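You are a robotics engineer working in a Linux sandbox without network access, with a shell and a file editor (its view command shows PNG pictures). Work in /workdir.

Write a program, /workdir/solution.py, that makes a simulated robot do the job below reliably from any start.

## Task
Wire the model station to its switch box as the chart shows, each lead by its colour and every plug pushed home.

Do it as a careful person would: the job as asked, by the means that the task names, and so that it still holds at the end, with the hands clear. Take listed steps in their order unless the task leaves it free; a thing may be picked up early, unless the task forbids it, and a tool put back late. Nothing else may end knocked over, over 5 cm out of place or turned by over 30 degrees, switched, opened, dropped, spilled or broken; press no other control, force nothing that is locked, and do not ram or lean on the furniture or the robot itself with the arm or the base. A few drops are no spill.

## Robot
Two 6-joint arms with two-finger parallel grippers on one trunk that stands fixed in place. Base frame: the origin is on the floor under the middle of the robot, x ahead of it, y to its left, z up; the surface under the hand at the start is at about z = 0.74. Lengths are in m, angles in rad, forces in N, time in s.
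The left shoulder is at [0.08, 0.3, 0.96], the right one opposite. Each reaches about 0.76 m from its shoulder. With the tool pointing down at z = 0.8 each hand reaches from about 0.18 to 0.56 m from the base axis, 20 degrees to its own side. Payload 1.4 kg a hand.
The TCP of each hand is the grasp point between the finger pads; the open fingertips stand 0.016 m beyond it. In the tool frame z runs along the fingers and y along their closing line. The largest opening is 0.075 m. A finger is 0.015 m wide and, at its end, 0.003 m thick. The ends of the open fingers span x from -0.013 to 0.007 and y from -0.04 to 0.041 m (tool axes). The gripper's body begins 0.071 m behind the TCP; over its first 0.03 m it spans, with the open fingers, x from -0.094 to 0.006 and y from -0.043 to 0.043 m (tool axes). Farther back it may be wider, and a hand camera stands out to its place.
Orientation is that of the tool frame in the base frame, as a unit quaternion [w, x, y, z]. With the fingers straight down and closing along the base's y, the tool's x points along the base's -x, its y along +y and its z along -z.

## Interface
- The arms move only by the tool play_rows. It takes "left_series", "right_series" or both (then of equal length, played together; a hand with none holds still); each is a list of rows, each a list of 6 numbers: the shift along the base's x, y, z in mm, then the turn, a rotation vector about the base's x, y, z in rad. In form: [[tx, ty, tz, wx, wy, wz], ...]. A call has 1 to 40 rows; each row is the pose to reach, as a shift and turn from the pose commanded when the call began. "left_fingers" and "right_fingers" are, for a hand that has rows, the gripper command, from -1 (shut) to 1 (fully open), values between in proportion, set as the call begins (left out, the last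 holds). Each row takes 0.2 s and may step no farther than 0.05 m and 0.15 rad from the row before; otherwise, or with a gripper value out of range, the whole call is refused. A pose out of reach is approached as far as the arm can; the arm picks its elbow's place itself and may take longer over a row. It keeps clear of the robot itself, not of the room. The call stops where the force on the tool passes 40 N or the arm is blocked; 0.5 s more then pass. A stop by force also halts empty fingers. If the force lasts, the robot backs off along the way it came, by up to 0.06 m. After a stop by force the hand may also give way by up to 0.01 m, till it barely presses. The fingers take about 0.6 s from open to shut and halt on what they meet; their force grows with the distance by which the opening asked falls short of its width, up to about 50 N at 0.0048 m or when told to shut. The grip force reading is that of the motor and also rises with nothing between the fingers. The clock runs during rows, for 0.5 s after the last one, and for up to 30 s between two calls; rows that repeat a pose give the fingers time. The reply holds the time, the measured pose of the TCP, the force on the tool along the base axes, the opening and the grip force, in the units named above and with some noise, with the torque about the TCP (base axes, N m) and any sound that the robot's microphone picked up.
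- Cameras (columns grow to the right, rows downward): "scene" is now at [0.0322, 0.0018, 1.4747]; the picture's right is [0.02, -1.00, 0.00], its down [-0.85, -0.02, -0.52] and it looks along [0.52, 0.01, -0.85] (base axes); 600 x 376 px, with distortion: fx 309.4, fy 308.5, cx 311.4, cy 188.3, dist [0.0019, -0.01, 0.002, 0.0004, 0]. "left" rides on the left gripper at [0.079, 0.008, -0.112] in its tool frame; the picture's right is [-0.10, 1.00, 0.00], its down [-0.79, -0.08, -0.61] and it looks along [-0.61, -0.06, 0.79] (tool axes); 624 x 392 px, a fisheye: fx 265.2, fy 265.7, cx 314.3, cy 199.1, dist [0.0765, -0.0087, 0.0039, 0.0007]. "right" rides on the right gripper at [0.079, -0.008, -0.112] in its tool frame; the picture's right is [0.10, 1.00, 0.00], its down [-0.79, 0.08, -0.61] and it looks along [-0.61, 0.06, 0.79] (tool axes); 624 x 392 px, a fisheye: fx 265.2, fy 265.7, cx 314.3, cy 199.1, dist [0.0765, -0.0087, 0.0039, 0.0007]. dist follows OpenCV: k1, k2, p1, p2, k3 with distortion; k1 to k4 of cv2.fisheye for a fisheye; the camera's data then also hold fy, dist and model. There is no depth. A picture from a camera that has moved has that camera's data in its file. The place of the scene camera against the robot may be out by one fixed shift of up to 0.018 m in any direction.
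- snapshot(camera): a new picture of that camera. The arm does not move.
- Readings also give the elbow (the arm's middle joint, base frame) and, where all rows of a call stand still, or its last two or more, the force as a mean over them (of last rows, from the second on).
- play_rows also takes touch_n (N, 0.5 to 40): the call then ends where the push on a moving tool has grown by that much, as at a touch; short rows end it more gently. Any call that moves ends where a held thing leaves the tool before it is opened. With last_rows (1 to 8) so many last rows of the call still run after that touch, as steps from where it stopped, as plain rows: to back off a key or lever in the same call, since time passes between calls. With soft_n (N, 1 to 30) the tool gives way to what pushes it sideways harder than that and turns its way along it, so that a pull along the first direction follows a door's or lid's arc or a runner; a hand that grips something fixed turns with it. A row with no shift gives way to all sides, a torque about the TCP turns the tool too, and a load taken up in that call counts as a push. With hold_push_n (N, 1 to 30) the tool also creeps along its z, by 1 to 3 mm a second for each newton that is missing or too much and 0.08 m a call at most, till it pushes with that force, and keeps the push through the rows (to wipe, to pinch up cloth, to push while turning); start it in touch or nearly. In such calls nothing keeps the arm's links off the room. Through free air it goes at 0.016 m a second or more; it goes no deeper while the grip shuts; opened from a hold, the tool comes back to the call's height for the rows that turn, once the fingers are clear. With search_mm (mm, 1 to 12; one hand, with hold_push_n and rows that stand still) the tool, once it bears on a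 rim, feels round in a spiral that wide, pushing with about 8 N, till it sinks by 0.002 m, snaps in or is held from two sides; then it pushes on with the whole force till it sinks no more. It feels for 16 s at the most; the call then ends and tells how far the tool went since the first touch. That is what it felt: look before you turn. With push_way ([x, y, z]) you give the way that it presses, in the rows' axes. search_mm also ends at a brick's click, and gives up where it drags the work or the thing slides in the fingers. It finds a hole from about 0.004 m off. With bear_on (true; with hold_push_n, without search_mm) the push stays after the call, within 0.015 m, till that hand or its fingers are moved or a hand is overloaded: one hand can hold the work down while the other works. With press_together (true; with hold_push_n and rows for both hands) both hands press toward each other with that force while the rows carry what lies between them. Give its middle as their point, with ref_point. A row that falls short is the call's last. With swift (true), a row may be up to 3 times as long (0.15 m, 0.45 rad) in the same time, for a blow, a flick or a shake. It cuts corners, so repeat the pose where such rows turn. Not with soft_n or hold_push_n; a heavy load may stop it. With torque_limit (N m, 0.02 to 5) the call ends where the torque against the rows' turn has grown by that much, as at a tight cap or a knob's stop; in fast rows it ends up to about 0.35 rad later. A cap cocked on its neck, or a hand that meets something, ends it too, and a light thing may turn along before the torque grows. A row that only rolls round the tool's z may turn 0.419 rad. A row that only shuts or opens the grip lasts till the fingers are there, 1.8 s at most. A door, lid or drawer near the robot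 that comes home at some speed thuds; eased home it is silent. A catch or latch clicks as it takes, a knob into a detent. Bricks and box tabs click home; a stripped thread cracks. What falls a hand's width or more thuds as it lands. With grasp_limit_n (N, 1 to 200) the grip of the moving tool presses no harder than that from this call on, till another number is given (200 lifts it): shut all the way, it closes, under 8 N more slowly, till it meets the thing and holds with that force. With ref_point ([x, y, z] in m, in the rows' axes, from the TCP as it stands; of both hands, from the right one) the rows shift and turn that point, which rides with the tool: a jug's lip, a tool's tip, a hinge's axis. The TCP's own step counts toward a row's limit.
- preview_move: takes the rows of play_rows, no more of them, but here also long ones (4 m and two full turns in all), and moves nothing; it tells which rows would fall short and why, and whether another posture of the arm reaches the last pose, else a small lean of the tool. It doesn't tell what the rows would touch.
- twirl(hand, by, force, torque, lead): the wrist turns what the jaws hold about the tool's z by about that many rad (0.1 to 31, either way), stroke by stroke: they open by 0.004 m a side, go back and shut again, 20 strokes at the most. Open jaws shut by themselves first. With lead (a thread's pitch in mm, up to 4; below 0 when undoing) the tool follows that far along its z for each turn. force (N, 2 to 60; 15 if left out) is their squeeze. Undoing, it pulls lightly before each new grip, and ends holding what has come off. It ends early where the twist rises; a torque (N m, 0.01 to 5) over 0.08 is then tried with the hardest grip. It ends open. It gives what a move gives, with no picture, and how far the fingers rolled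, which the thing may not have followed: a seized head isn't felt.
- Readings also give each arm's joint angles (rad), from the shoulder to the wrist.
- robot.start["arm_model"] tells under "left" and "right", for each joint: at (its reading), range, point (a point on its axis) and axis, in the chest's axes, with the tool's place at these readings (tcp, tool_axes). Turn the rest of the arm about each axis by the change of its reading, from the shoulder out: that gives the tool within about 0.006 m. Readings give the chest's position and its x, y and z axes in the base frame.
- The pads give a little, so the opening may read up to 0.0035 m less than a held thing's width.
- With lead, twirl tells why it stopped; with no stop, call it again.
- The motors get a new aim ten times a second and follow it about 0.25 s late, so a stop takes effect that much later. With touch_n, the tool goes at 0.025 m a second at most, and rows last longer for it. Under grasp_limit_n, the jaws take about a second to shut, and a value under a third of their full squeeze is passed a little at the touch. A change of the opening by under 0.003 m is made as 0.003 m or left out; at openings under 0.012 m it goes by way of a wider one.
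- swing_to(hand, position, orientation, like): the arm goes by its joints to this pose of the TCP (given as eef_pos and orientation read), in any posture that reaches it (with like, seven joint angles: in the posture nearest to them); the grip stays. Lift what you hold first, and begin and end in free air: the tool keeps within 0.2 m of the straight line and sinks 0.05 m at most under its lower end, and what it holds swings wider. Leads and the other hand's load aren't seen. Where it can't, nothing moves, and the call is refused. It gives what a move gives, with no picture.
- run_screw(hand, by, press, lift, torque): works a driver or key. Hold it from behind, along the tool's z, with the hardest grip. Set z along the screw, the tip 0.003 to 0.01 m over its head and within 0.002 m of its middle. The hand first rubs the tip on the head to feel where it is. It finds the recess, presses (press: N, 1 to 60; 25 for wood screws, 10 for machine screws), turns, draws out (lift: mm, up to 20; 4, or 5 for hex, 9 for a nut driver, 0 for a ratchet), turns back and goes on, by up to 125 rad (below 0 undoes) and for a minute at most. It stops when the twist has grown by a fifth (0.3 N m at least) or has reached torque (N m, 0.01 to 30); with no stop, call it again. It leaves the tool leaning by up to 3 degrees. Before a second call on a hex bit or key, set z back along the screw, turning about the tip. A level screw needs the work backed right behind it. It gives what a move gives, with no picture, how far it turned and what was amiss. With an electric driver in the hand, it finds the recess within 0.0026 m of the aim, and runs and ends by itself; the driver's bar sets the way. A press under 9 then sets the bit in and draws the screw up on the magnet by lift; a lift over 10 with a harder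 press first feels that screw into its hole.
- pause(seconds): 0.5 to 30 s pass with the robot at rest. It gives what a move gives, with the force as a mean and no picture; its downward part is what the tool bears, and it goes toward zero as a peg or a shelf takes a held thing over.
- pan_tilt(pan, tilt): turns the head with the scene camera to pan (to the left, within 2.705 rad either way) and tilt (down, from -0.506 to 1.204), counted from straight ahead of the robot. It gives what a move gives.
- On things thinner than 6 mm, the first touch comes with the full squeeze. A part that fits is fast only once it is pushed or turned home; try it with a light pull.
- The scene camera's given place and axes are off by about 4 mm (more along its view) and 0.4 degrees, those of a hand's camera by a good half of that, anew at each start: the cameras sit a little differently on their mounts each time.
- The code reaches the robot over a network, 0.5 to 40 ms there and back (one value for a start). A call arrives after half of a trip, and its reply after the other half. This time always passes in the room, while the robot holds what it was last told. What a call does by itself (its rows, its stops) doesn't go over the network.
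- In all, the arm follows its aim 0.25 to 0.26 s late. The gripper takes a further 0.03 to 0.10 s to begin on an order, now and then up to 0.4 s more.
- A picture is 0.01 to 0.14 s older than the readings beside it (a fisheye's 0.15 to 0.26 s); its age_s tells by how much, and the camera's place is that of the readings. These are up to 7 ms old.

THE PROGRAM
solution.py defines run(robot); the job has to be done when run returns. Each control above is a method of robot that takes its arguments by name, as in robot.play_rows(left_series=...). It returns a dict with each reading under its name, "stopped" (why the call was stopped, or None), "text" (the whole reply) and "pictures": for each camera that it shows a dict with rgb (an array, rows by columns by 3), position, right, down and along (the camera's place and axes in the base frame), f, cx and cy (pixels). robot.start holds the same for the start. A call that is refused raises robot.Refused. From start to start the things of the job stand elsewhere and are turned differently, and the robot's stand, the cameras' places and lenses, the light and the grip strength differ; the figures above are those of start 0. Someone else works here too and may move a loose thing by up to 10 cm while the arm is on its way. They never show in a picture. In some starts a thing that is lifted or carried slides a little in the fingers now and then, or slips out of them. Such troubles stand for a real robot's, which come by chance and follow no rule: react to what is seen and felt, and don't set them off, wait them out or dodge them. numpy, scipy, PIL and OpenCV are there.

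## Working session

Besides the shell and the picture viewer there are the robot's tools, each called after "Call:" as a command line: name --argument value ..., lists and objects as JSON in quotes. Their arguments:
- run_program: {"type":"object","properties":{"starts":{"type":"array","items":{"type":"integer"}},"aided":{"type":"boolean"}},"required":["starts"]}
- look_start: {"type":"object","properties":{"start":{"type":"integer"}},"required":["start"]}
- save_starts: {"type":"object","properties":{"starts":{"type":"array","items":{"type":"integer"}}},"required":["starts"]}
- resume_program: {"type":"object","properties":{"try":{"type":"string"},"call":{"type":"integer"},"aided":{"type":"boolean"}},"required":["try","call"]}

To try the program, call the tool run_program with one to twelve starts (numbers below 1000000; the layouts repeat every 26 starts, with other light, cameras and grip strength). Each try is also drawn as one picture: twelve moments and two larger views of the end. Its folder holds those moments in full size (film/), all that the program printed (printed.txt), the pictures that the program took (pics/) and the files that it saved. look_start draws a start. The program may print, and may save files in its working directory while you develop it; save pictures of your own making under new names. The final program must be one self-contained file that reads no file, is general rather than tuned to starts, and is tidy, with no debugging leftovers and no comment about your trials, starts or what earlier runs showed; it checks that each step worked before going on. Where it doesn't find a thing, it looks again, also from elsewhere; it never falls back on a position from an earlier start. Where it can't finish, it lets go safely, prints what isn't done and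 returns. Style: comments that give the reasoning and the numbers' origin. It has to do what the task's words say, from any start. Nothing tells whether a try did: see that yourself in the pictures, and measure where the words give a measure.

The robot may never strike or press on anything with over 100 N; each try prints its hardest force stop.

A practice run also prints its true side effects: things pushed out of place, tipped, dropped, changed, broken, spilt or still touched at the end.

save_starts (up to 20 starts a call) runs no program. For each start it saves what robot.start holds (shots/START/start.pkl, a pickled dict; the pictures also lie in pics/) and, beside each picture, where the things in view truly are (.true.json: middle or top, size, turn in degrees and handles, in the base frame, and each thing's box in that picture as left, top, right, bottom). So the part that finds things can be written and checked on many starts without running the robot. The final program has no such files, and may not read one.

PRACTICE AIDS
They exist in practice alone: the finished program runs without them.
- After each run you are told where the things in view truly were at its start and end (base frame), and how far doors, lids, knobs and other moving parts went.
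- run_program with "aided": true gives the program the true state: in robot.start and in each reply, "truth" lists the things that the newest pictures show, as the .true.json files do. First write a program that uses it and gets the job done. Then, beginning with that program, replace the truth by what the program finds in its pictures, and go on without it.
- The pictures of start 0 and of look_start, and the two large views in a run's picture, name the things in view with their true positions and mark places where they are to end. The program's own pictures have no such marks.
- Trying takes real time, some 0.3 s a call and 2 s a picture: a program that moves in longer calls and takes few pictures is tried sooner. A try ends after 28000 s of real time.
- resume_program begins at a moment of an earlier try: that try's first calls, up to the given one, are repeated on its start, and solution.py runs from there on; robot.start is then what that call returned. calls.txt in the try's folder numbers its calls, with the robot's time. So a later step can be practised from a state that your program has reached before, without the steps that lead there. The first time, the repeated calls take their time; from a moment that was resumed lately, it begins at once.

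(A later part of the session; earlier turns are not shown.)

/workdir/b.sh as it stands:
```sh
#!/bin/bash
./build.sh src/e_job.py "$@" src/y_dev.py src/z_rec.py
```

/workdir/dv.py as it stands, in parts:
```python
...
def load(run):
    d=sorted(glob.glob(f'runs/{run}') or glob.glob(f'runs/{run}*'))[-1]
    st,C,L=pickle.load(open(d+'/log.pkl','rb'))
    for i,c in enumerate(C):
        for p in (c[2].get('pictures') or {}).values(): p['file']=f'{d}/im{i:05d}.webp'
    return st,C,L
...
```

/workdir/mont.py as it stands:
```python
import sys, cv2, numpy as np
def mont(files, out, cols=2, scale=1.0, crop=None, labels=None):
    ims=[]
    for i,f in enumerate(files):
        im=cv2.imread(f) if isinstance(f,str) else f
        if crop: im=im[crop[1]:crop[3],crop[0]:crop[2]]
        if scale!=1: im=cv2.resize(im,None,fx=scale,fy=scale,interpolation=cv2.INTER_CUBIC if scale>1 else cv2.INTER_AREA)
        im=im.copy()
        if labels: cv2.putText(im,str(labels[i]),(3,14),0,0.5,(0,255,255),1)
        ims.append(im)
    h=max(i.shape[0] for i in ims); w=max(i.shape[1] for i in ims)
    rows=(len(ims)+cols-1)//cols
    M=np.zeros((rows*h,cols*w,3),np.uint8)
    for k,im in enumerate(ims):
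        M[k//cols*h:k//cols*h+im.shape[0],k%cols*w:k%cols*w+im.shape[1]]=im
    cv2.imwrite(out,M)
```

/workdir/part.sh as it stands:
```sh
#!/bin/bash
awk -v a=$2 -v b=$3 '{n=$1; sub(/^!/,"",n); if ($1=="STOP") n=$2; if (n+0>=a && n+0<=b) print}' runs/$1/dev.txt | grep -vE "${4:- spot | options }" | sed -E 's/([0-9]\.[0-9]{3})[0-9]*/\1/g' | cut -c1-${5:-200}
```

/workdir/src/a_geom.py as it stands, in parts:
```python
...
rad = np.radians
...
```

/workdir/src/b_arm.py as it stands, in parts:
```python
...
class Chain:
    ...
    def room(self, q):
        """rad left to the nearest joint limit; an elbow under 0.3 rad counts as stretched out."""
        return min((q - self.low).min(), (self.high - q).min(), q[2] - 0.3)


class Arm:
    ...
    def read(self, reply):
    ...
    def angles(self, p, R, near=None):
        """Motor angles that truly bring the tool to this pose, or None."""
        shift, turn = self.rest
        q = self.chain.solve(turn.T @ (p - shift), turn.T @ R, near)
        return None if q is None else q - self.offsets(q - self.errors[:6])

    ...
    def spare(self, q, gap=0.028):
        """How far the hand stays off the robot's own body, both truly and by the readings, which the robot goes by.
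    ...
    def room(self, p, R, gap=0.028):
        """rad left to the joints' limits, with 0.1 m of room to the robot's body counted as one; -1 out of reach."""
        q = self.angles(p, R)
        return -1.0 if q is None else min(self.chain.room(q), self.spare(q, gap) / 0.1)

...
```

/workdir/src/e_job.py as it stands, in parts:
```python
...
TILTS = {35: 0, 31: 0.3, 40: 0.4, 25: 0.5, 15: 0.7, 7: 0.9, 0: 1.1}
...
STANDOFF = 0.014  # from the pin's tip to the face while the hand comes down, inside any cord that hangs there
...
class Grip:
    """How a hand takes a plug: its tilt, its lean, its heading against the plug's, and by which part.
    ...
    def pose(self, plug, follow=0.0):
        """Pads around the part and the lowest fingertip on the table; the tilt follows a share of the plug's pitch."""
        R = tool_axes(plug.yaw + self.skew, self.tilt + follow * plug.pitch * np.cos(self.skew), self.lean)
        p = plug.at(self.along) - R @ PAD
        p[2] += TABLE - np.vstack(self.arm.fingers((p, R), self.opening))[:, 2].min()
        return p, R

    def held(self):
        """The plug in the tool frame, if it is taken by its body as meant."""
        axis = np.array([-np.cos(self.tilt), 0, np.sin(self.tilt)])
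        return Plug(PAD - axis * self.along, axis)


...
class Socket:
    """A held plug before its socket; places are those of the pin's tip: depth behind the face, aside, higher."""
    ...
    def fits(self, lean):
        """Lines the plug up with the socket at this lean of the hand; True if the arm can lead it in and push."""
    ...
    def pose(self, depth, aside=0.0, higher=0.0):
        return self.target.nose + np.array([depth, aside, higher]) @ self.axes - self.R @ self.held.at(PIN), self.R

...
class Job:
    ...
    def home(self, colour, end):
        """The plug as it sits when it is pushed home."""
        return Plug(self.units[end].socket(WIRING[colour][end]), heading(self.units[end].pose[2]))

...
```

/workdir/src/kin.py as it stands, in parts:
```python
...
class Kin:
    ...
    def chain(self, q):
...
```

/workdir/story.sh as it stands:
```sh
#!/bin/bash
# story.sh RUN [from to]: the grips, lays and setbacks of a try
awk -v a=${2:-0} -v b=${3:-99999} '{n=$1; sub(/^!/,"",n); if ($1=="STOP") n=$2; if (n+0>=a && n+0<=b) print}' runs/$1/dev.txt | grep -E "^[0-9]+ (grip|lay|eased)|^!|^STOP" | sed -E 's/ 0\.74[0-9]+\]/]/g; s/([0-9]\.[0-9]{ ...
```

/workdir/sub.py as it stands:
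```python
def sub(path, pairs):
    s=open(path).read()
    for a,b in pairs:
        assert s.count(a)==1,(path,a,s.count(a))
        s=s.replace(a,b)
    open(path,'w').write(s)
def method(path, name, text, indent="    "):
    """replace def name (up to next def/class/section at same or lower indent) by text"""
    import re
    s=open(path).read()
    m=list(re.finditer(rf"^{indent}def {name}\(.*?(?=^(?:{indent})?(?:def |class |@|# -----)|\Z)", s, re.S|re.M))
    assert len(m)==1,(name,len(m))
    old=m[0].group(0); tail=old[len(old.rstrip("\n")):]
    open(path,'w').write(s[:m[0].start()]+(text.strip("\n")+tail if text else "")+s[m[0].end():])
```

```bash
cd /workdir && ./b.sh
```

```text
(no output)
```

Call:
run_program --starts '[26,28,29,30,34,40,42,45,47,44]' --aided true

```text
start 26: the program ran to its end; ended at 1126 s after 871 calls; force stops 0; side effects: none; picture: runs/019_start26/film.png
truly, at the start (base frame, m): red lead middle [0.363, 0.259, 0.746]; red plug middle [0.353, 0.167, 0.746], turned 11.0 degrees; red plug middle [0.392, 0.174, 0.746], turned 11.0 degrees; yellow lead middle [0.341, 0.337, 0.743]; yellow plug middle [0.376, 0.252, 0.746], turned 36.0 degrees; yellow plug middle [0.408, 0.274, 0.746], turned -153.0 degrees; green lead middle [0.514, 0.352, 0.743]; green plug middle [0.474, 0.268, 0.746], turned 160.0 degrees; green plug middle [0.513, 0.26, 0.746], turned 161.0 degrees; blue lead middle [0.614, 0.391, 0.743]; blue plug middle [0.585, 0.304, 0.746], turned -2.0 degrees; blue plug middle [0.625, 0.3, 0.746], turned 23.0 degrees; orange lead middle [0.29, -0.355, 0.743]; orange plug middle [0.29, -0.263, 0.746], turned 146.0 degrees; orange plug middle [0.329, -0.272, 0.746], turned -8.0 degrees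; black lead middle [0.309, -0.266, 0.745]
truly, at the end (base frame, m): red lead middle [0.409, 0.164, 0.771]; red plug middle [0.514, 0.124, 0.798], turned 89.0 degrees; red plug middle [0.409, 0.126, 0.758], turned 91.0 degrees; yellow lead middle [0.39, 0.159, 0.767]; yellow plug middle [0.409, 0.084, 0.758], turned -94.0 degrees; yellow plug middle [0.514, 0.186, 0.798], turned -130.0 degrees; green lead middle [0.426, 0.023, 0.776]; green plug middle [0.409, 0.042, 0.758], turned -98.0 degrees; green plug middle [0.514, -0.062, 0.798], turned 95.0 degrees; blue lead middle [0.394, 0.063, 0.765]; blue plug middle [0.409, 0.0, 0.758], turned -93.0 degrees; blue plug middle [0.514, 0.062, 0.798], turned 90.0 degrees; orange lead middle [0.394, -0.135, 0.769]; orange plug middle [0.409, -0.042, 0.758], turned 85.0 degrees; orange plug middle [0.514, -0.186, 0.798], turned 91.0 degrees; black lead middle [0.407, -0.073, 0.78]
!seated 14 unsure set() missing set() 15 0 871

start 28: the program ran to its end; ended at 1710 s after 1205 calls; force stops 1, the hardest at 40 N; side effects: none; picture: runs/019_start28/film.png
truly, at the start (base frame, m): red lead middle [0.337, 0.412, 0.743]; red plug middle [0.302, 0.327, 0.746], turned 164.0 degrees; red plug middle [0.342, 0.32, 0.746], turned -4.0 degrees; yellow lead middle [0.438, 0.495, 0.743]; yellow plug middle [0.39, 0.417, 0.746], turned -14.0 degrees; yellow plug middle [0.427, 0.404, 0.746], turned 149.0 degrees; green lead middle [0.458, 0.414, 0.743]; green plug middle [0.421, 0.328, 0.746], turned 171.0 degrees; green plug middle [0.46, 0.325, 0.746], turned 171.0 degrees; blue plug middle [0.605, 0.4, 0.746], turned 10.0 degrees; orange lead middle [0.408, -0.193, 0.743]; orange plug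 middle [0.366, -0.111, 0.746], turned 22.0 degrees; orange plug middle [0.405, -0.101, 0.746], turned 24.0 degrees; black lead middle [0.473, -0.207, 0.743]; black plug middle [0.478, -0.115, 0.746], turned 160.0 degrees; black plug middle [0.516, -0.126, 0.746], turned -11.0 degrees
truly, at the end (base frame, m): red lead middle [0.401, 0.257, 0.779]; red plug middle [0.409, 0.226, 0.758], turned 108.0 degrees; red plug middle [0.514, 0.224, 0.798], turned 94.0 degrees; yellow lead middle [0.388, 0.256, 0.774]; yellow plug middle [0.409, 0.184, 0.758], turned 92.0 degrees; yellow plug middle [0.514, 0.286, 0.798], turned 101.0 degrees; green lead middle [0.428, 0.123, 0.777]; green plug middle [0.409, 0.142, 0.758], turned 92.0 degrees; green plug middle [0.514, 0.038, 0.798], turned 88.0 degrees; blue lead middle [0.392, 0.161, 0.765]; blue plug middle [0.409, 0.1, 0.758], turned -90.0 degrees; blue plug middle [0.514, 0.162, 0.798], turned 98.0 degrees; orange lead middle [0.396, -0.033, 0.762]; orange plug middle [0.409, 0.058, 0.758], turned 67.0 degrees; orange plug middle [0.513, -0.086, 0.797], turned 92.0 degrees; black lead middle [0.416, -0.059, 0.763]
t where it was
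!1156 black1: a finger has landed on something
!seated 13 unsure set() missing {('black', 1)} 24 12 1205

start 29: the program ran to its end; ended at 1574 s after 1184 calls; force stops 0; side effects: none; picture: runs/019_start29/film.png
truly, at the start (base frame, m): red lead middle [0.272, 0.216, 0.743]; red plug middle [0.29, 0.125, 0.746], turned -162.0 degrees; red plug middle [0.326, 0.141, 0.746], turned 30.0 degrees; yellow lead middle [0.309, 0.374, 0.743]; yellow plug middle [0.331, 0.284, 0.746], turned 30.0 degrees; yellow plug middle [0.367, 0.301, 0.746], turned -173.0 degrees; green lead middle [0.423, 0.266, 0.743]; green plug middle [0.414, 0.175, 0.746], turned 180.0 degrees; green plug middle [0.453, 0.179, 0.746], turned -180.0 degrees; blue lead middle [0.567, 0.356, 0.743]; blue plug middle [0.574, 0.264, 0.746], turned 20.0 degrees; blue plug middle [0.612, 0.275, 0.746], turned 45.0 degrees; orange lead middle [0.295, -0.363, 0.743]; orange plug middle [0.271, -0.275, 0.746], turned 4.0 degrees; orange plug middle [0.311, -0.272, 0.746], turned 2.0 degrees; black lead middle [0.333, -0.365, 0.743]
truly, at the end (base frame, m): red lead middle [0.363, 0.057, 0.769]; red plug middle [0.464, 0.074, 0.798], turned -90.0 degrees; red plug middle [0.359, 0.076, 0.758], turned 113.0 degrees; yellow lead middle [0.34, 0.108, 0.764]; yellow plug middle [0.359, 0.034, 0.758], turned 93.0 degrees; yellow plug middle [0.464, 0.136, 0.798], turned -99.0 degrees; green lead middle [0.375, -0.027, 0.776]; green plug middle [0.359, -0.008, 0.758], turned -106.0 degrees; green plug middle [0.464, -0.112, 0.798], turned 91.0 degrees; blue lead middle [0.34, 0.009, 0.764]; blue plug middle [0.359, -0.05, 0.758], turned -93.0 degrees; blue plug middle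 [0.464, 0.012, 0.797], turned 100.0 degrees; orange lead middle [0.345, -0.186, 0.771]; orange plug middle [0.359, -0.092, 0.758], turned -88.0 degrees; orange plug middle [0.464, -0.236, 0.798], turned -89.0 degrees; black lead middle [0.363, -0.105, 0.782]
!seated 14 unsure set() missing set() 20 0 1184

start 30: the program ran to its end; ended at 1202 s after 908 calls; force stops 1, the hardest at 40 N; side effects: none; picture: runs/019_start30/film.png
truly, at the start (base frame, m): red lead middle [0.398, 0.241, 0.743]; red plug middle [0.345, 0.166, 0.746], turned 150.0 degrees; red plug middle [0.381, 0.15, 0.746], turned -15.0 degrees; yellow lead middle [0.319, 0.346, 0.743]; yellow plug middle [0.339, 0.255, 0.746], turned 29.0 degrees; yellow plug middle [0.373, 0.272, 0.746], turned -162.0 degrees; green lead middle [0.48, 0.35, 0.743]; green plug middle [0.476, 0.258, 0.746], turned -177.0 degrees; green plug middle [0.515, 0.265, 0.746], turned -176.0 degrees; blue lead middle [0.578, 0.38, 0.743]; blue plug middle [0.589, 0.289, 0.746], turned 23.0 degrees; blue plug middle [0.626, 0.302, 0.746], turned 47.0 degrees; orange lead middle [0.328, -0.325, 0.743]; orange plug middle [0.309, -0.235, 0.746], turned 7.0 degrees; orange plug middle [0.349, -0.235, 0.746], turned 7.0 degrees; black lead middle [0.435, -0.339, 0.743]
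truly, at the end (base frame, m): red lead middle [0.394, 0.154, 0.776]; red plug middle [0.409, 0.126, 0.758], turned 92.0 degrees; red plug middle [0.513, 0.124, 0.798], turned -91.0 degrees; yellow lead middle [0.389, 0.159, 0.776]; yellow plug middle [0.409, 0.084, 0.758], turned 93.0 degrees; yellow plug middle [0.514, 0.186, 0.798], turned 100.0 degrees; green lead middle [0.428, 0.024, 0.776]; green plug middle [0.409, 0.042, 0.758], turned -97.0 degrees; green plug middle [0.514, -0.062, 0.798], turned 90.0 degrees; blue lead middle [0.391, 0.061, 0.765]; blue plug middle [0.409, 0.0, 0.758], turned 92.0 degrees; blue plug middle [0.513, 0.062, 0.798], turned 94.0 degrees; orange lead middle [0.395, -0.131, 0.769]; orange plug middle [0.409, -0.042, 0.758], turned 24.0 degrees; orange plug middle [0.514, -0.186, 0.798], turned 90.0 degrees; black lead middle [0.411, -0.072, 0.786]
!seated 14 unsure set() missing set() 14 0 908

start 34: the program ran to its end; ended at 1410 s after 1005 calls; force stops 0; side effects: none; picture: runs/019_start34/film.png
truly, at the start (base frame, m): red lead middle [0.2, 0.232, 0.743]; red plug middle [0.195, 0.14, 0.746], turned -177.0 degrees; red plug middle [0.235, 0.146, 0.746], turned 15.0 degrees; yellow lead middle [0.243, 0.305, 0.743]; yellow plug middle [0.242, 0.213, 0.746], turned 16.0 degrees; yellow plug middle [0.281, 0.221, 0.746], turned 174.0 degrees; green lead middle [0.366, 0.272, 0.743]; green plug middle [0.321, 0.191, 0.746], turned 157.0 degrees; green plug middle [0.36, 0.18, 0.746], turned 157.0 degrees; blue lead middle [0.515, 0.352, 0.743]; blue plug middle [0.496, 0.262, 0.746], turned 5.0 degrees; blue plug middle [0.536, 0.262, 0.746], turned 29.0 degrees; orange lead middle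 [0.195, -0.408, 0.743]; orange plug middle [0.177, -0.318, 0.746], turned 6.0 degrees; orange plug middle [0.217, -0.319, 0.746], turned 6.0 degrees; black lead middle [0.312, -0.469, 0.743]
truly, at the end (base frame, m): red lead middle [0.289, 0.102, 0.773]; red plug middle [0.414, 0.074, 0.798], turned 87.0 degrees; red plug middle [0.309, 0.076, 0.758], turned 61.0 degrees; yellow lead middle [0.293, 0.105, 0.781]; yellow plug middle [0.414, 0.136, 0.798], turned 90.0 degrees; yellow plug middle [0.309, 0.034, 0.758], turned -100.0 degrees; green lead middle [0.318, -0.033, 0.793]; green plug middle [0.309, -0.008, 0.758], turned -91.0 degrees; green plug middle [0.414, -0.112, 0.798], turned 92.0 degrees; blue lead middle [0.208, 0.035, 0.745]; blue plug middle [0.309, -0.05, 0.758], turned -117.0 degrees; blue plug middle [0.237, 0.115, 0.746], turned 47.0 degrees; orange lead middle [0.294, -0.181, 0.781]; orange plug middle [0.414, -0.236, 0.798], turned 90.0 degrees; orange plug middle [0.309, -0.092, 0.758], turned -88.0 degrees; black lead middle [0.302, -0.109, 0.799]
g lies out of this grip's reach
!957 blue1: the arm was stopped
!seated 13 unsure set() missing {('blue', 1)} 20 9 1005

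start 40: the program ran to its end; ended at 1154 s after 878 calls; force stops 0; side effects: none; picture: runs/019_start40/film.png
truly, at the start (base frame, m): red lead middle [0.227, 0.232, 0.743]; red plug middle [0.229, 0.14, 0.746], turned -173.0 degrees; red plug middle [0.268, 0.149, 0.746], turned 19.0 degrees; yellow lead middle [0.318, 0.203, 0.743]; yellow plug middle [0.354, 0.118, 0.746], turned 40.0 degrees; yellow plug middle [0.387, 0.141, 0.746], turned -164.0 degrees; green lead middle [0.481, 0.307, 0.743]; green plug middle [0.443, 0.223, 0.746], turned 161.0 degrees; green plug middle [0.482, 0.215, 0.746], turned 162.0 degrees; blue lead middle [0.606, 0.318, 0.743]; blue plug middle [0.557, 0.24, 0.746], turned -16.0 degrees; blue plug middle [0.594, 0.226, 0.746], turned 8.0 degrees; orange lead middle [0.223, -0.37, 0.743]; orange plug middle [0.228, -0.279, 0.746], turned -11.0 degrees; orange plug middle [0.266, -0.289, 0.746], turned -5.0 degrees; black lead middle [0.473, -0.413, 0.743]
truly, at the end (base frame, m): red lead middle [0.365, 0.066, 0.762]; red plug middle [0.464, 0.024, 0.798], turned 90.0 degrees; red plug middle [0.359, 0.026, 0.758], turned -94.0 degrees; yellow lead middle [0.34, 0.059, 0.766]; yellow plug middle [0.359, -0.016, 0.758], turned 107.0 degrees; yellow plug middle [0.464, 0.086, 0.798], turned 115.0 degrees; green lead middle [0.376, -0.078, 0.775]; green plug middle [0.359, -0.058, 0.758], turned -110.0 degrees; green plug middle [0.464, -0.162, 0.798], turned 92.0 degrees; blue lead middle [0.341, -0.041, 0.765]; blue plug middle [0.359, -0.1, 0.758], turned -91.0 degrees; blue plug middle [0.464, -0.038, 0.798], turned -92.0 degrees; orange lead middle [0.345, -0.234, 0.777]; orange plug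 middle [0.464, -0.286, 0.798], turned 92.0 degrees; orange plug middle [0.359, -0.142, 0.758], turned -76.0 degrees; black lead middle [0.351, -0.169, 0.777]
!seated 14 unsure set() missing set() 16 0 878

start 42: the program ran to its end; ended at 2406 s after 1697 calls; force stops 9, the hardest at 40 N; side effects: none; picture: runs/019_start42/film.png
truly, at the start (base frame, m): red lead middle [0.195, 0.453, 0.743]; red plug middle [0.192, 0.361, 0.746], turned -175.0 degrees; red plug middle [0.232, 0.368, 0.746], turned 17.0 degrees; yellow lead middle [0.28, 0.39, 0.743]; yellow plug middle [0.297, 0.3, 0.746], turned 27.0 degrees; yellow plug middle [0.333, 0.315, 0.746], turned -176.0 degrees; green lead middle [0.4, 0.435, 0.743]; green plug middle [0.375, 0.347, 0.746], turned 170.0 degrees; green plug middle [0.415, 0.344, 0.746], turned 170.0 degrees; blue lead middle [0.528, 0.468, 0.743]; orange lead middle [0.226, -0.243, 0.743]; orange plug middle [0.203, -0.154, 0.746], turned 10.0 degrees; orange plug middle [0.243, -0.153, 0.746], turned 10.0 degrees; black lead middle [0.313, -0.382, 0.743]; black plug middle [0.309, -0.289, 0.746], turned 165.0 degrees; black plug middle [0.348, -0.296, 0.746], turned 160.0 degrees
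truly, at the end (base frame, m): red lead middle [0.227, -0.015, 0.743]; red plug middle [0.257, 0.082, 0.746], turned 161.0 degrees; red plug middle [0.211, 0.018, 0.746], turned 122.0 degrees; yellow lead middle [0.277, 0.382, 0.743]; yellow plug middle [0.298, 0.293, 0.746], turned -153.0 degrees; yellow plug middle [0.336, 0.309, 0.746], turned 37.0 degrees; green lead middle [0.4, 0.435, 0.743]; green plug middle [0.375, 0.347, 0.746], turned 170.0 degrees; green plug middle [0.415, 0.344, 0.746], turned 170.0 degrees; blue lead middle [0.528, 0.468, 0.743]; blue plug middle [0.545, 0.378, 0.746], turned 27.0 degrees; blue plug middle [0.581, 0.393, 0.746], turned 51.0 degrees; orange lead middle [0.294, -0.083, 0.776]; orange plug middle [0.414, -0.136, 0.798], turned 91.0 degrees; orange plug middle [0.309, 0.008, 0.758], turned -89.0 degrees; black lead middle [0.25, -0.131, 0.745]
he fingers do not hold the plug by its body (0.0 m)
!688 red0: the arm was stopped
!1032 red0: the arm was stopped
!CAP

start 45: the program ran to its end; ended at 2401 s after 1921 calls; force stops 5, the hardest at 40 N; side effects: none; picture: runs/019_start45/film.png
truly, at the start (base frame, m): red lead middle [0.243, 0.25, 0.743]; red plug middle [0.195, 0.171, 0.746], turned 155.0 degrees; red plug middle [0.233, 0.158, 0.746], turned -13.0 degrees; yellow lead middle [0.36, 0.377, 0.743]; yellow plug middle [0.306, 0.302, 0.746], turned -10.0 degrees; yellow plug middle [0.343, 0.286, 0.746], turned 166.0 degrees; green lead middle [0.335, 0.287, 0.743]; green plug middle [0.286, 0.21, 0.746], turned 148.0 degrees; green plug middle [0.323, 0.196, 0.746], turned 103.0 degrees; blue lead middle [0.448, 0.36, 0.743]; blue plug middle [0.441, 0.268, 0.746], turned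 12.0 degrees; blue plug middle [0.48, 0.273, 0.746], turned 36.0 degrees; orange lead middle [0.26, -0.505, 0.743]; orange plug middle [0.236, -0.416, 0.746], turned 10.0 degrees; orange plug middle [0.276, -0.414, 0.746], turned 10.0 degrees; black lead middle [0.362, -0.427, 0.743]
truly, at the end (base frame, m): red lead middle [0.243, 0.25, 0.743]; red plug middle [0.195, 0.171, 0.746], turned 155.0 degrees; red plug middle [0.233, 0.158, 0.746], turned -13.0 degrees; yellow lead middle [0.36, 0.377, 0.743]; yellow plug middle [0.306, 0.302, 0.746], turned -10.0 degrees; yellow plug middle [0.343, 0.286, 0.746], turned 166.0 degrees; green lead middle [0.335, 0.287, 0.743]; green plug middle [0.286, 0.21, 0.746], turned 148.0 degrees; green plug middle [0.323, 0.196, 0.746], turned 103.0 degrees; blue lead middle [0.448, 0.36, 0.743]; blue plug middle [0.441, 0.268, 0.746], turned 12.0 degrees; blue plug middle [0.48, 0.273, 0.746], turned 36.0 degrees; orange lead middle [0.26, -0.505, 0.743]; orange plug middle [0.236, -0.416, 0.746], turned 10.0 degrees; orange plug middle [0.276, -0.414, 0.746], turned 10.0 degrees; black lead middle [0.36, -0.425, 0.743]
!715 purple0: the arm was stopped
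!CAP

start 47: the program ran to its end; ended at 2339 s after 1585 calls; force stops 0; side effects: none; picture: runs/019_start47/film.png
truly, at the start (base frame, m): red lead middle [0.43, 0.482, 0.743]; red plug middle [0.369, 0.412, 0.746], turned 148.0 degrees; red plug middle [0.404, 0.393, 0.746], turned 152.0 degrees; yellow lead middle [0.489, 0.489, 0.743]; yellow plug middle [0.461, 0.402, 0.746], turned -15.0 degrees; yellow plug middle [0.5, 0.396, 0.746], turned 17.0 degrees; green lead middle [0.456, 0.396, 0.743]; green plug middle [0.42, 0.311, 0.746], turned 11.0 degrees; green plug middle [0.459, 0.304, 0.746], turned 158.0 degrees; blue lead middle [0.624, 0.515, 0.743]; orange lead middle [0.419, -0.193, 0.743]; orange plug middle [0.399, -0.104, 0.746], turned 10.0 degrees; orange plug middle [0.439, -0.103, 0.746], turned 5.0 degrees; black lead middle [0.49, -0.259, 0.743]; black plug middle [0.449, -0.177, 0.746], turned -168.0 degrees; black plug middle [0.487, -0.167, 0.746], turned -172.0 degrees
truly, at the end (base frame, m): red lead middle [0.454, 0.261, 0.763]; red plug middle [0.564, 0.224, 0.798], turned 88.0 degrees; red plug middle [0.459, 0.226, 0.758], turned 101.0 degrees; yellow lead middle [0.441, 0.26, 0.767]; yellow plug middle [0.564, 0.286, 0.798], turned 89.0 degrees; yellow plug middle [0.459, 0.184, 0.758], turned -96.0 degrees; green lead middle [0.449, 0.071, 0.782]; green plug middle [0.459, 0.142, 0.758], turned -93.0 degrees; green plug middle [0.564, 0.038, 0.798], turned -79.0 degrees; blue lead middle [0.443, 0.161, 0.763]; blue plug middle [0.459, 0.1, 0.758], turned 90.0 degrees; blue plug middle [0.564, 0.162, 0.798], turned 91.0 degrees; orange lead middle [0.445, -0.034, 0.766]; orange plug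 middle [0.459, 0.058, 0.758], turned -85.0 degrees; orange plug middle [0.564, -0.086, 0.798], turned -89.0 degrees; black lead middle [0.458, -0.059, 0.77]
 cannot be reached
!1512 black1: the plug is not where it was
!seated 13 unsure set() missing {('black', 1)} 20 10 1585

start 44: the program ran to its end; ended at 1106 s after 861 calls; force stops 0; side effects: none; picture: runs/019_start44/film.png
truly, at the start (base frame, m): red lead middle [0.296, 0.158, 0.743]; red plug middle [0.269, 0.069, 0.746], turned 169.0 degrees; red plug middle [0.309, 0.066, 0.746], turned 1.0 degrees; yellow lead middle [0.374, 0.224, 0.743]; yellow plug middle [0.348, 0.135, 0.746], turned 0.0 degrees; yellow plug middle [0.387, 0.132, 0.746], turned 157.0 degrees; green lead middle [0.496, 0.159, 0.743]; green plug middle [0.43, 0.096, 0.746], turned 139.0 degrees; green plug middle [0.463, 0.073, 0.746], turned 140.0 degrees; blue lead middle [0.643, 0.215, 0.743]; blue plug middle [0.629, 0.124, 0.746], turned 7.0 degrees; blue plug middle [0.669, 0.127, 0.746], turned 32.0 degrees; orange lead middle [0.317, -0.465, 0.743]; orange plug middle [0.294, -0.376, 0.746], turned 10.0 degrees; orange plug middle [0.334, -0.374, 0.746], turned 12.0 degrees; black lead middle [0.332, -0.53, 0.744]
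truly, at the end (base frame, m): red lead middle [0.352, 0.007, 0.783]; red plug middle [0.359, -0.024, 0.758], turned -94.0 degrees; red plug middle [0.464, -0.026, 0.798], turned 93.0 degrees; yellow lead middle [0.338, 0.004, 0.778]; yellow plug middle [0.359, -0.066, 0.758], turned -157.0 degrees; yellow plug middle [0.464, 0.036, 0.798], turned -94.0 degrees; green lead middle [0.376, -0.128, 0.778]; green plug middle [0.359, -0.108, 0.758], turned -95.0 degrees; green plug middle [0.464, -0.212, 0.798], turned 90.0 degrees; blue lead middle [0.345, -0.088, 0.765]; blue plug middle [0.464, -0.088, 0.798], turned 90.0 degrees; blue plug middle [0.359, -0.15, 0.758], turned 117.0 degrees; orange lead middle [0.344, -0.283, 0.769]; orange plug middle [0.359, -0.192, 0.758], turned -87.0 degrees; orange plug middle [0.464, -0.336, 0.798], turned -90.0 degrees; black lead middle [0.362, -0.223, 0.778]
!seated 14 unsure set() missing set() 16 0 861
```

```bash
cd /workdir && rm -rf src_v4 && cp -r src src_v4 && ls runs/019_start45 | head -5; ./story.sh 019_start45; ./part.sh 019_start45 60 130 "xxx" 170 | grep -v "spot .* ()" | tail -50
```

```text
calls.txt
dev.txt
film
film.png
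im00003.webp
52 grip (purple 0) purple right body [35 0 0] R [0.468 -0.381] 75 (0 0 0 0 0 0) 
87 grip (purple 0) purple right body [35 0 0] R [0.348 -0.272] 24 (0 0 1 1 0 0) 
113 grip (purple 0) purple right body [35 0 0] R [0.351 -0.272] 25 (0 0 1 1 0 0) 
139 grip (purple 0) purple right body [35 0 0] R [0.352 -0.271] 24 (0 0 1 1 0 0) 
STOP 151 ['stopped in row 3 (right hand): the force on the tool passed its limit at 40 N (the readings are from after the stop); the commanded pose is
167 grip (purple 0) purple right body [35 0 0] R [0.349 -0.273] 28 (0 0 1 1 0 0) 
193 grip (purple 0) purple right body [35 0 0] R [0.350 -0.272] 26 (0 0 1 1 0 0) 
219 grip (purple 0) purple right body [35 0 0] R [0.351 -0.274] 20 (0 0 1 1 0 0) 
245 grip (purple 0) purple right body [35 0 0] R [0.350 -0.272] 24 (0 0 1 1 0 0) 
STOP 257 ['stopped in row 6 (right hand): the force on the tool passed its limit at 40 N (the readings are from after the stop); the commanded pose is
273 grip (purple 0) purple right body [35 0 0] R [0.348 -0.273] 24 (0 0 0 1 0 0) 
299 grip (purple 0) purple right body [35 0 0] R [0.350 -0.272] 20 (0 0 1 1 0 0) 
325 grip (purple 0) purple right body [35 0 0] R [0.351 -0.274] 23 (0 0 1 1 0 0) 
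351 grip (purple 0) purple right body [35 0 0] R [0.351 -0.272] 23 (0 0 1 1 0 0) 
377 grip (purple 0) purple right body [35 0 0] R [0.351 -0.273] 18 (0 0 1 1 0 0) 
403 grip (purple 0) purple right body [35 0 0] R [0.350 -0.273] 22 (0 0 1 1 0 0) 
429 grip (purple 0) purple right body [35 0 0] R [0.350 -0.272] 23 (0 0 1 1 0 0) 
455 grip (purple 0) purple right body [35 0 0] R [0.350 -0.272] 22 (0 0 1 1 0 0) 
481 grip (purple 0) purple right body [35 0 0] R [0.350 -0.272] 23 (0 0 1 2 0 0) 
507 grip (purple 0) purple right body [35 0 0] R [0.352 -0.273] 17 (0 0 1 1 0 0) 
533 grip (purple 0) purple right body [35 0 0] R [0.352 -0.272] 21 (0 0 1 1 0 0) 
559 grip (purple 0) purple right body [35 0 0] R [0.351 -0.271] 22 (0 0 1 1 0 0) 
585 grip (purple 0) purple right body [35 0 0] R [0.351 -0.273] 17 (0 0 1 1 0 0) 
STOP 597 ['stopped in row 1 (right hand): the force on the tool passed its limit at 40 N (the readings are from after the stop); the commanded pose is
613 grip (purple 0) purple right body [35 0 0] R [0.348 -0.273] 19 (0 0 1 2 0 0) 
639 grip (purple 0) purple right body [35 0 0] R [0.351 -0.273] 20 (0 0 1 1 0 0) 
665 grip (purple 0) purple right body [35 0 0] R [0.350 -0.273] 17 (0 0 1 1 0 0) 
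STOP 677 ['stopped in row 2 (right hand): the force on the tool passed its limit at 40 N (the readings are from after the stop); the commanded pose is
693 grip (purple 0) purple right body [35 0 0] R [0.349 -0.273] 18 (0 0 1 1 0 0) 
STOP 715 ['stopped in row 2 (right hand): the force on the tool passed its limit at 40 N (the readings are from after the stop); the commanded pose is
!715 purple0: the arm was stopped
721 grip (purple 0) purple right cord [15 0 0] R [0.350 -0.272] 21 (0 0 0 0 0 0) 
748 grip (purple 0) purple right body [0.000 0.000 0.000] R [0.290 -0.262] -15 (0 0 0 1 3 2) 
774 grip (purple 0) purple right body [0.000 0.000 0.000] R [0.290 -0.271] 0 (0 0 0 1 1 0) 
800 grip (purple 0) purple right body [0.000 0.000 0.000] R [0.288 -0.272] 1 (0 0 0 1 1 0) 
826 grip (purple 0) purple right body [0.000 0.000 0.000] R [0.290 -0.271] 0 (0 0 0 1 1 0) 
852 grip (purple 0) purple right body [0.000 0.000 0.000] R [0.289 -0.271] 1 (0 0 0 1 1 1) 
878 grip (purple 0) purple right body [0.000 0.000 0.000] R [0.288 -0.271] 1 (0 0 0 1 1 1) 
904 grip (purple 0) purple right body [0.000 0.000 0.000] R [0.287 -0.271] 1 (0 0 0 0 2 2) 
930 grip (purple 0) purple right body [0.000 0.000 0.000] R [0.287 -0.271] 0 (0 0 0 1 1 0) 
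956 grip (purple 0) purple right body [0.000 0.000 0.000] R [0.287 -0.271] 0 (0 0 0 1 1 1) 
982 grip (purple 0) purple right body [0.000 0.000 0.000] R [0.286 -0.271] 0 (0 0 0 1 2 1) 
1008 grip (purple 0) purple right body [0.000 0.000 0.000] R [0.290 -0.272] 1 (0 0 0 1 1 0) 
1034 grip (purple 0) purple right body [0.000 0.000 0.000] R [0.289 -0.272] -1 (0 0 0 1 1 0) 
1060 grip (purple 0) purple right body [0.000 0.000 0.000] R [0.288 -0.271] 1 (0 0 0 1 1 0) 
1086 grip (purple 0) purple right body [0.000 0.000 0.000] R [0.285 -0.271] 1 (0 0 0 1 2 1) 
1112 grip (purple 0) purple right body [0.000 0.000 0.000] R [0.287 -0.271] 1 (0 0 0 1 1 1) 
1138 grip (purple 0) purple right body [0.000 0.000 0.000] R [0.285 -0.271] 1 (0 0 0 1 2 1) 
1164 grip (purple 0) purple right body [0.000 0.000 0.000] R [0.288 -0.271] 0 (0 0 0 1 2 1) 
1190 grip (purple 0) purple right body [0.000 0.000 0.000] R [0.285 -0.271] 0 (0 0 0 0 1 0) 
1216 grip (purple 0) purple right body [0.000 0.000 0.000] R [0.288 -0.271] 0 (0 0 0 0 1 0) 
1242 grip (purple 0) purple right body [0.000 0.000 0.000] R [0.289 -0.272] 1 (0 0 0 0 1 1) 
1268 grip (purple 0) purple right body [0.000 0.000 0.000] R [0.288 -0.271] 0 (0 0 0 1 1 0) 
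1294 grip (purple 0) purple right body [0.000 0.000 0.000] R [0.288 -0.272] 0 (0 0 0 1 1 0) 
1320 grip (purple 0) purple right body [0.000 0.000 0.000] R [0.288 -0.271] 1 (0 0 0 1 1 0) 
1346 grip (purple 0) purple right body [0.000 0.000 0.000] R [0.289 -0.272] 0 (0 0 0 1 1 0) 
1372 grip (purple 0) purple right body [0.000 0.000 0.000] R [0.288 -0.271] 1 (0 0 0 1 1 0) 
1398 grip (purple 0) purple right body [0.000 0.000 0.000] R [0.286 -0.271] 0 (0 0 0 0 1 0) 
1424 grip (purple 0) purple right body [0.000 0.000 0.000] R [0.287 -0.271] 0 (0 0 0 1 1 0) 
1450 grip (purple 0) purple right body [0.000 0.000 0.000] R [0.287 -0.270] 0 (0 0 0 1 1 1) 
1476 grip (purple 0) purple right body [0.000 0.000 0.000] R [0.287 -0.271] 1 (0 0 0 1 1 1) 
1502 grip (purple 0) purple right body [0.000 0.000 0.000] R [0.287 -0.271] 1 (0 0 0 1 2 1) 
1528 grip (purple 0) purple right body [0.000 0.000 0.000] R [0.289 -0.271] 1 (0 0 0 0 2 2) 
1554 grip (purple 0) purple right body [0.000 0.000 0.000] R [0.287 -0.271] 1 (0 0 0 1 1 0) 
1580 grip (purple 0) purple right body [0.000 0.000 0.000] R [0.287 -0.271] 1 (0 0 0 1 1 0) 
1606 grip (purple 0) purple right body [0.000 0.000 0.000] R [0.289 -0.271] 0 (0 0 0 1 1 0) 
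1632 grip (purple 0) purple right body [0.000 0.000 0.000] R [0.288 -0.272] 1 (0 0 0 1 1 1) 
1658 grip (purple 0) purple right body [0.000 0.000 0.000] R [0.289 -0.271] 0 (0 0 0 1 1 0) 
1684 grip (purple 0) purple right body [0.000 0.000 0.000] R [0.288 -0.271] 1 (0 0 0 1 1 1) 
1710 grip (purple 0) purple right body [0.000 0.000 0.000] R [0.286 -0.271] 1 (0 0 0 1 1 0) 
1736 grip (purple 0) purple right body [0.000 0.000 0.000] R [0.285 -0.270] 0 (0 0 0 0 2 1) 
1762 grip (purple 0) purple right body [0.000 0.000 0.000] R [0.288 -0.271] 1 (0 0 0 1 1 1) 
1788 grip (purple 0) purple right body [0.000 0.000 0.000] R [0.290 -0.271] -1 (0 0 0 1 1 0) 
1814 grip (purple 0) purple right body [0.000 0.000 0.000] R [0.288 -0.273] 0 (0 0 0 1 2 2) 
1840 grip (purple 0) purple right body [0.000 0.000 0.000] R [0.287 -0.272] 0 (0 0 0 1 1 1) 
1866 grip (purple 0) purple right body [0.000 0.000 0.000] R [0.288 -0.271] 0 (0 0 0 1 2 1) 
1892 grip (purple 0) purple right body [0.000 0.000 0.000] R [0.288 -0.272] 0 (0 0 0 1 1 1) 
1918 grip (purple 0) purple right body [0.000 0.000 0.000] R [0.286 -0.270] 0 (0 0 0 1 1 0) 
!CAP
64 down [-0.4 0.8 2.5] [-2.0 -1.2 7.5]
66 held [-0.006 0.000 0.020] [-0.820 -0.000 0.572] 0.010
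66 bed (purple 0) ([0.347 -0.273 0.746] 0) 7.785
87 spot black (([0.319 -0.353 0.746] 93 0.8 1 2.4) ([0.359 -0.351 0.746] 92 0.71 1 0))
87 spot purple (([0.348 -0.272 0.746] 24 0.99 1 0) ([0.465 -0.369 0.746] 1 1 -1 0))
87 options ((purple 7.2) (purple 5.7))
87 grip (purple 0) purple right body 0.008 [35.0 0.0 0.0] False [0.348 -0.272 0.746] 24 (0 0 1 1 0 0) 
89 hover [0.347 -0.272 0.746] [0.912 0.408 -0.000] 0.988
91 plug [0.347 -0.272 0.745] [23.6 2.9] -0.699 0.976 
98 down [-1.1 -0.2 1.0] [-6.0 -0.9 12.3]
100 held [-0.008 0.000 0.019] [-0.817 0.000 0.576] 0.010
100 bed (purple 0) ([0.348 -0.273 0.746] 0) 7.456
113 spot black (([0.320 -0.353 0.746] 92 0.82 2 4.4) ([0.360 -0.351 0.746] 92 0.73 2 0))
113 spot purple (([0.351 -0.272 0.746] 25 1 2 0) ([0.466 -0.369 0.746] 1 1 -1 0))
113 options ((purple 7.2) (purple 5.7))
113 grip (purple 0) purple right body 0.008 [35.0 0.0 0.0] False [0.351 -0.272 0.746] 25 (0 0 1 1 0 0) 
115 hover [0.350 -0.272 0.746] [0.904 0.425 0.000] 0.991
117 plug [0.350 -0.272 0.745] [25.2 2.8] -0.807 0.979 
124 down [0.7 0.2 1.4] [-2.7 -2.0 11.3]
126 held [-0.007 -0.000 0.019] [-0.815 -0.000 0.578] 0.010
126 bed (purple 0) ([0.348 -0.273 0.746] 0) 7.446
```

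```bash
cd /workdir && cat >> dv.py <<'E'
def job_at(run,call=1e9):
    st,C,L=load(run)
    g=globals(); exec(open('src/e_job.py').read(),g); g.setdefault('NOTE',lambda *a:None)
    class R_: start=st
    j=g['Job'](R_); j.rig.state=[l for l in L if l[0]=='view' and l[3]<=call][-1][10]
    return j,C,L
E
cat > t64.py <<'E'
import dv
from dv import *
j,C,L=job_at(sys.argv[1]); from dv import *
pl=(sys.argv[2],int(sys.argv[3]))
print(j.rig.box.pose,[np.degrees(a.errors[:6]).round(1) for a in j.arms])
for a in j.arms:
    for t in TILTS:
        S=Socket(a,Grip(a,rad(t),direct=True).held(),j.home(*pl),1); o=[]
        for lean in (0,20,-20):
            S.strength=0; S.fits(rad(lean)); q=a.angles(*S.pose(-STANDOFF))
            o.append(None if q is None else (S.strength,round(float(a.chain.room(q)),2),round(float(a.spare(q,.011)),3)))
        print(a.side,t,S.usable,o)
E
python t64.py 019_start45 purple 0; python - <<'E'
from dv import *
j,C,L=job_at('019_start45')
for i in range(145,153):
    r=C[i][2]
    if 'right_force' in r: print(i,r['right_force'],r['right_joint angles'],r['right_eef_pos'],r['stopped'])
E
```

```text
[ 0.3167 -0.0622 -0.0452] [array([ 2.7, -1.1,  0.2, -3.6,  0.7,  2.8]), array([-2.7, -0.4,  0.4,  2.4,  0.1, -2.1])]
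left 35 False [(24, 0.72, -0.03), None, (22, 0.93, -0.03)]
left 31 False [(23, 0.67, -0.03), None, (21, 0.94, -0.03)]
left 40 False [(25, 0.79, -0.03), None, (23, 0.92, -0.03)]
left 25 False [(22, 0.58, -0.03), None, (21, 0.96, -0.03)]
left 15 False [(0, 0.41, -0.021), None, (20, 1.0, -0.027)]
left 7 False [(0, 0.15, -0.007), None, (20, 1.01, -0.013)]
left 0 False [None, None, (20, 0.89, 0.002)]
right 35 False [(22, 0.21, -0.03), (20, 0.01, -0.03), (27, 0.47, -0.03)]
right 31 False [(21, 0.26, -0.03), (19, 0.07, -0.03), (25, 0.52, -0.03)]
right 40 False [(23, 0.15, -0.03), (21, -0.05, -0.03), (29, 0.41, -0.03)]
right 25 False [(19, 0.34, -0.03), (18, 0.16, -0.03), (24, 0.59, -0.03)]
right 15 False [(18, 0.48, -0.024), (17, 0.31, -0.028), (22, 0.71, -0.03)]
right 7 False [(18, 0.59, -0.009), (17, 0.44, -0.014), (21, 0.82, -0.018)]
right 0 False [(18, 0.69, 0.005), (17, 0.56, 0.0), (21, 0.89, -0.003)]
145 [0.2, 0.5, 1.0] [0.054, 0.22, 0.0, 2.688, -0.396, 1.335, -0.305] [0.3577, -0.2581, 0.7756] None
146 [-4.7, 1.3, 1.3] [0.049, 0.239, 0.0, 2.695, -0.417, 1.333, -0.307] [0.3562, -0.2591, 0.7714] None
147 [1.2, -0.3, -0.3] [0.054, 0.262, 0.0, 2.695, -0.44, 1.335, -0.305] [0.3564, -0.258, 0.7672] None
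148 [-2.9, -1.6, 6.0] [0.054, 0.283, 0.0, 2.695, -0.463, 1.335, -0.305] [0.3572, -0.258, 0.7637] None
149 [-3.1, -1.8, 9.7] [0.052, 0.284, 0.0, 2.7, -0.473, 1.333, -0.307] [0.3565, -0.2581, 0.7627] None
150 [-4.9, -0.7, 4.2] [0.051, 0.293, 0.0, 2.691, -0.476, 1.325, -0.309] [0.3597, -0.2572, 0.7632] stopped in row 3 (right hand): the force on the tool passed its limit at 40 N (the readings are from after the stop); the commanded pose is now the measured one
151 [2.7, -0.2, -2.5] [0.009, 0.103, 0.0, 2.744, -0.332, 1.302, -0.342] [0.3411, -0.2676, 0.788] None
152 [2.6, -0.5, -3.8] [0.003, 0.007, 0.0, 2.723, -0.202, 1.299, -0.349] [0.3384, -0.2689, 0.8051] None
```

```bash
cd /workdir && for s in 42 34; do echo == $s; ./story.sh 019_start$s | grep -v " in " | cut -c1-110 | head -42; done
```

```text
== 42
54 grip (purple 0) orange right body [35 0 0] R [0.251 -0.147] 97 (0 0 2 4 0 0) 
83 grip (purple 0) purple right body [0 10 -20] D [0.478 -0.222] 55 (0 0 1 1 0 0) 
!95 purple0: the fingers do not hold the plug by its body (0 m)
99 grip (purple 0) purple right body [0 10 0] D [0.513 -0.245] 55 (0 0 1 1 0 0) hoist
157 grip (purple 1) purple right body [31 0 -10] D [0.419 -0.190] -17 (0 0 0 1 0 0) 
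208 grip (black 0) black right body [0.000 0.000 0.000] D [0.320 -0.279] 83 (0 0 0 0 0 0) 
263 grip (orange 0) orange right body [0.000 0.000 0.000] D [0.259 -0.186] 82 (0 0 1 1 0 0) hoist
319 grip (orange 1) orange right body [35 0 0] D [0.358 -0.186] -40 (0 0 1 2 0 0) 
368 grip (red 0) red left body [35 10 -180] R [0.210 0.376] -78 (0 0 0 1 0 0) 
396 grip (red 0) red right body [35 0 0] R [0.224 0.272] 116 (0 0 1 2 0 0) 
424 grip (red 0) red right body [35 0 0] R [0.224 0.264] 113 (0 0 1 1 0 0) 
452 grip (red 0) red right body [35 0 0] R [0.221 0.266] 112 (0 0 1 1 0 0) 
480 grip (red 0) red right body [35 0 0] R [0.222 0.264] 112 (0 0 1 2 0 0) 
508 grip (red 0) red right body [35 0 0] R [0.222 0.265] 111 (0 0 1 1 0 0) 
536 grip (red 0) red left body [35 0 170] R [0.223 0.272] 105 (0 0 1 1 0 0) 
562 grip (red 0) red left body [35 0 -180] R [0.227 0.268] 91 (0 0 0 1 0 0) 
588 grip (red 0) red left body [35 0 -180] R [0.240 0.270] 100 (0 0 1 1 0 1) 
614 grip (red 0) red left body [35 0 -180] R [0.242 0.271] 98 (0 0 1 1 0 0) 
640 grip (red 0) red left body [35 0 -180] R [0.242 0.270] 98 (0 0 0 1 0 0) 
666 grip (red 0) red left body [35 0 -180] R [0.242 0.269] 98 (0 0 1 1 0 0) 
!688 red0: the arm was stopped
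694 grip (red 0) red left body [35 0 -180] R [0.244 0.269] 96 (0 0 1 2 1 1) 
723 grip (red 0) red left body [35 0 -180] R [0.241 0.090] 103 (0 0 1 2 5 4) 
751 grip (red 0) red left body [35 0 -180] R [0.245 0.086] 84 (0 0 1 2 5 3) 
779 grip (red 0) red left body [35 0 -170] R [0.251 0.086] 69 (0 0 1 2 3 2) 
807 grip (red 0) red left body [35 0 -170] R [0.252 0.087] 67 (0 0 1 2 3 2) 
835 grip (red 0) red left body [35 0 -170] R [0.252 0.084] 68 (0 0 1 2 3 2) 
861 grip (red 0) red left body [35 0 -170] R [0.252 0.085] 66 (0 0 1 2 2 2) 
887 grip (red 0) red left body [35 0 -170] R [0.253 0.084] 66 (0 0 1 1 3 2) 
913 grip (red 0) red left body [35 0 -170] R [0.251 0.086] 64 (0 0 1 1 2 2) 
939 grip (red 0) red left body [35 0 -170] R [0.252 0.084] 67 (0 0 1 2 2 2) 
967 grip (red 0) red left body [35 0 -170] R [0.251 0.084] 66 (0 0 1 2 3 2) 
993 grip (red 0) red left body [35 0 -170] R [0.252 0.083] 68 (0 0 1 2 2 1) 
1019 grip (red 0) red left body [35 0 -180] R [0.227 0.039] 78 (0 0 2 2 4 3) 
!1032 red0: the arm was stopped
1038 grip (red 0) red right body [35 0 0] R [0.218 0.216] 108 (0 0 3 4 0 0) 
1068 grip (red 0) red left body [35 0 170] R [0.275 0.091] 51 (0 0 1 1 0 0) 
1094 grip (red 0) red left body [35 0 -180] R [0.253 0.086] 77 (0 0 1 1 0 0) 
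1120 grip (red 0) red left body [35 0 -180] R [0.253 0.088] 77 (0 0 0 1 0 0) 
1146 grip (red 0) red left body [35 0 -180] R [0.253 0.088] 74 (0 0 0 1 0 0) 
1172 grip (red 0) red left body [35 0 -170] R [0.252 0.088] 72 (0 0 0 1 0 0) 
1198 grip (red 0) red left body [35 0 -170] R [0.253 0.089] 71 (0 0 0 1 0 0) 
== 34
52 grip (purple 0) purple right body [0 0 10] D [0.368 -0.312] 81 (0 0 0 1 0 0) 
107 grip (purple 1) purple right body [35 0 0] D [0.383 -0.312] -24 (0 0 0 1 0 0) 
157 grip (black 0) black right body 0.004 [0.000 0.000 0.000] D [0.316 -0.373] 77 (12 5 2 0 0 0) 
212 grip (orange 0) orange right body [0.000 0.000 0.000] D [0.219 -0.317] 89 (0 0 1 2 0 0) hoist
267 grip (orange 1) orange right body [35 0 -10] D [0.236 -0.319] -64 (0 0 1 2 0 0) 
319 grip (red 0) green left body [35 0 0] R [0.357 0.185] -106 (0 0 0 0 0 0) 
347 grip (red 0) red left body [0.000 0.000 0.000] D [0.232 0.151] -81 (0 0 1 1 0 0) hoist
414 grip (red 1) red left body [35 0 0] D [0.418 0.249] 37 (0 0 0 1 0 0) 
466 grip (yellow 0) green left body [35 0 0] R [0.317 0.198] -101 (0 0 0 1 0 0) 
492 grip (yellow 0) yellow left body [0.000 0.000 0.000] D [0.276 0.226] -77 (0 0 0 1 0 0) hoist
547 grip (yellow 1) yellow left body [35 0 10] D [0.273 0.264] 54 (0 0 0 1 0 0) 
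598 grip (blue 0) blue left body [0.000 0.000 0.000] D [0.487 0.272] -89 (0 0 0 0 0 0) hoist
655 grip (blue 1) blue left pin 0.004 [0.000 0.000 0.000] R [0.278 0.167] 50 (12 12 5 2 12 12) 
!666 blue1: a finger has landed on something
669 grip (blue 1) blue left body [35 0 10] D [0.278 0.166] 49 (12 12 6 3 10 12) 
!680 blue1: a finger has landed on something
683 grip (blue 1) blue left pin 0.004 [0.000 0.000 0.000] R [0.278 0.167] 50 (12 12 4 1 10 12) 
!694 blue1: a finger has landed on something
697 grip (blue 1) blue left body [35 0 10] D [0.278 0.167] 51 (12 12 5 2 8 12) 
!701 blue1: the plug is not where it was
702 grip (green 0) green left body [0.000 0.000 0.000] D [0.322 0.231] -101 (0 0 0 1 0 0) 
758 grip (green 1) green left body [35 0 0] D [0.323 0.210] 35 (0 0 0 1 0 0) 
813 grip (black 1) black right body [35 0 0] D [0.313 -0.341] -52 (0 0 0 0 0 0) 
876 grip (blue 1) blue left cord [0.000 0.000 0.000] R [0.280 0.166] 49 (12 12 6 3 6 9) 
!895 blue1: the cord is caught
900 grip (blue 1) blue left cord [15 -10 -180] R [0.265 0.153] 28 (12 8 5 8 0 0) 
STOP 906 ["left : row 1 (row 1: the arm would meet the robot's body; short by 0.005 m and 0.017 rad)"]
!906 blue1: the arm was stopped
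915 grip (blue 1) blue left cord [15 -10 -180] R [0.265 0.153] 28 (12 6 4 6 0 0) 
STOP 920 ["left : row 2 (row 2: the arm would meet the robot's body; short by 0.003 m and 0 rad)"]
STOP 921 ["left : row 1 (row 1: the arm would meet the robot's body; short by 0.004 m and 0 rad)"]
!921 blue1: the arm was stopped
927 grip (blue 1) blue left body 0.004 [35 10 30] D [0.265 0.153] 28 (8 5 5 8 0 0) 
!931 blue1: the plug lies out of this grip's reach
934 grip (blue 1) blue left pin [0.000 0.000 0.000] R [0.265 0.154] 29 (12 7 4 7 0 0) 
STOP 957 ["left : row 1 (row 1: the arm would meet the robot's body; short by 0.009 m and 0.017 rad)"]
!957 blue1: the arm was stopped
STOP 958 ["left : row 1 (row 1: the arm would meet the robot's body; short by 0.011 m and 0 rad)"]
STOP 960 ["left : row 1 (row 1: the arm would meet the robot's body; short by 0.019 m and 0.017 rad)"]
STOP 961 ["left : row 1 (row 1: the arm would meet the robot's body; short by 0.01 m and 0 rad)"]
!seated 13 unsure set() missing {('blue', 1)} 20 9 1005
```

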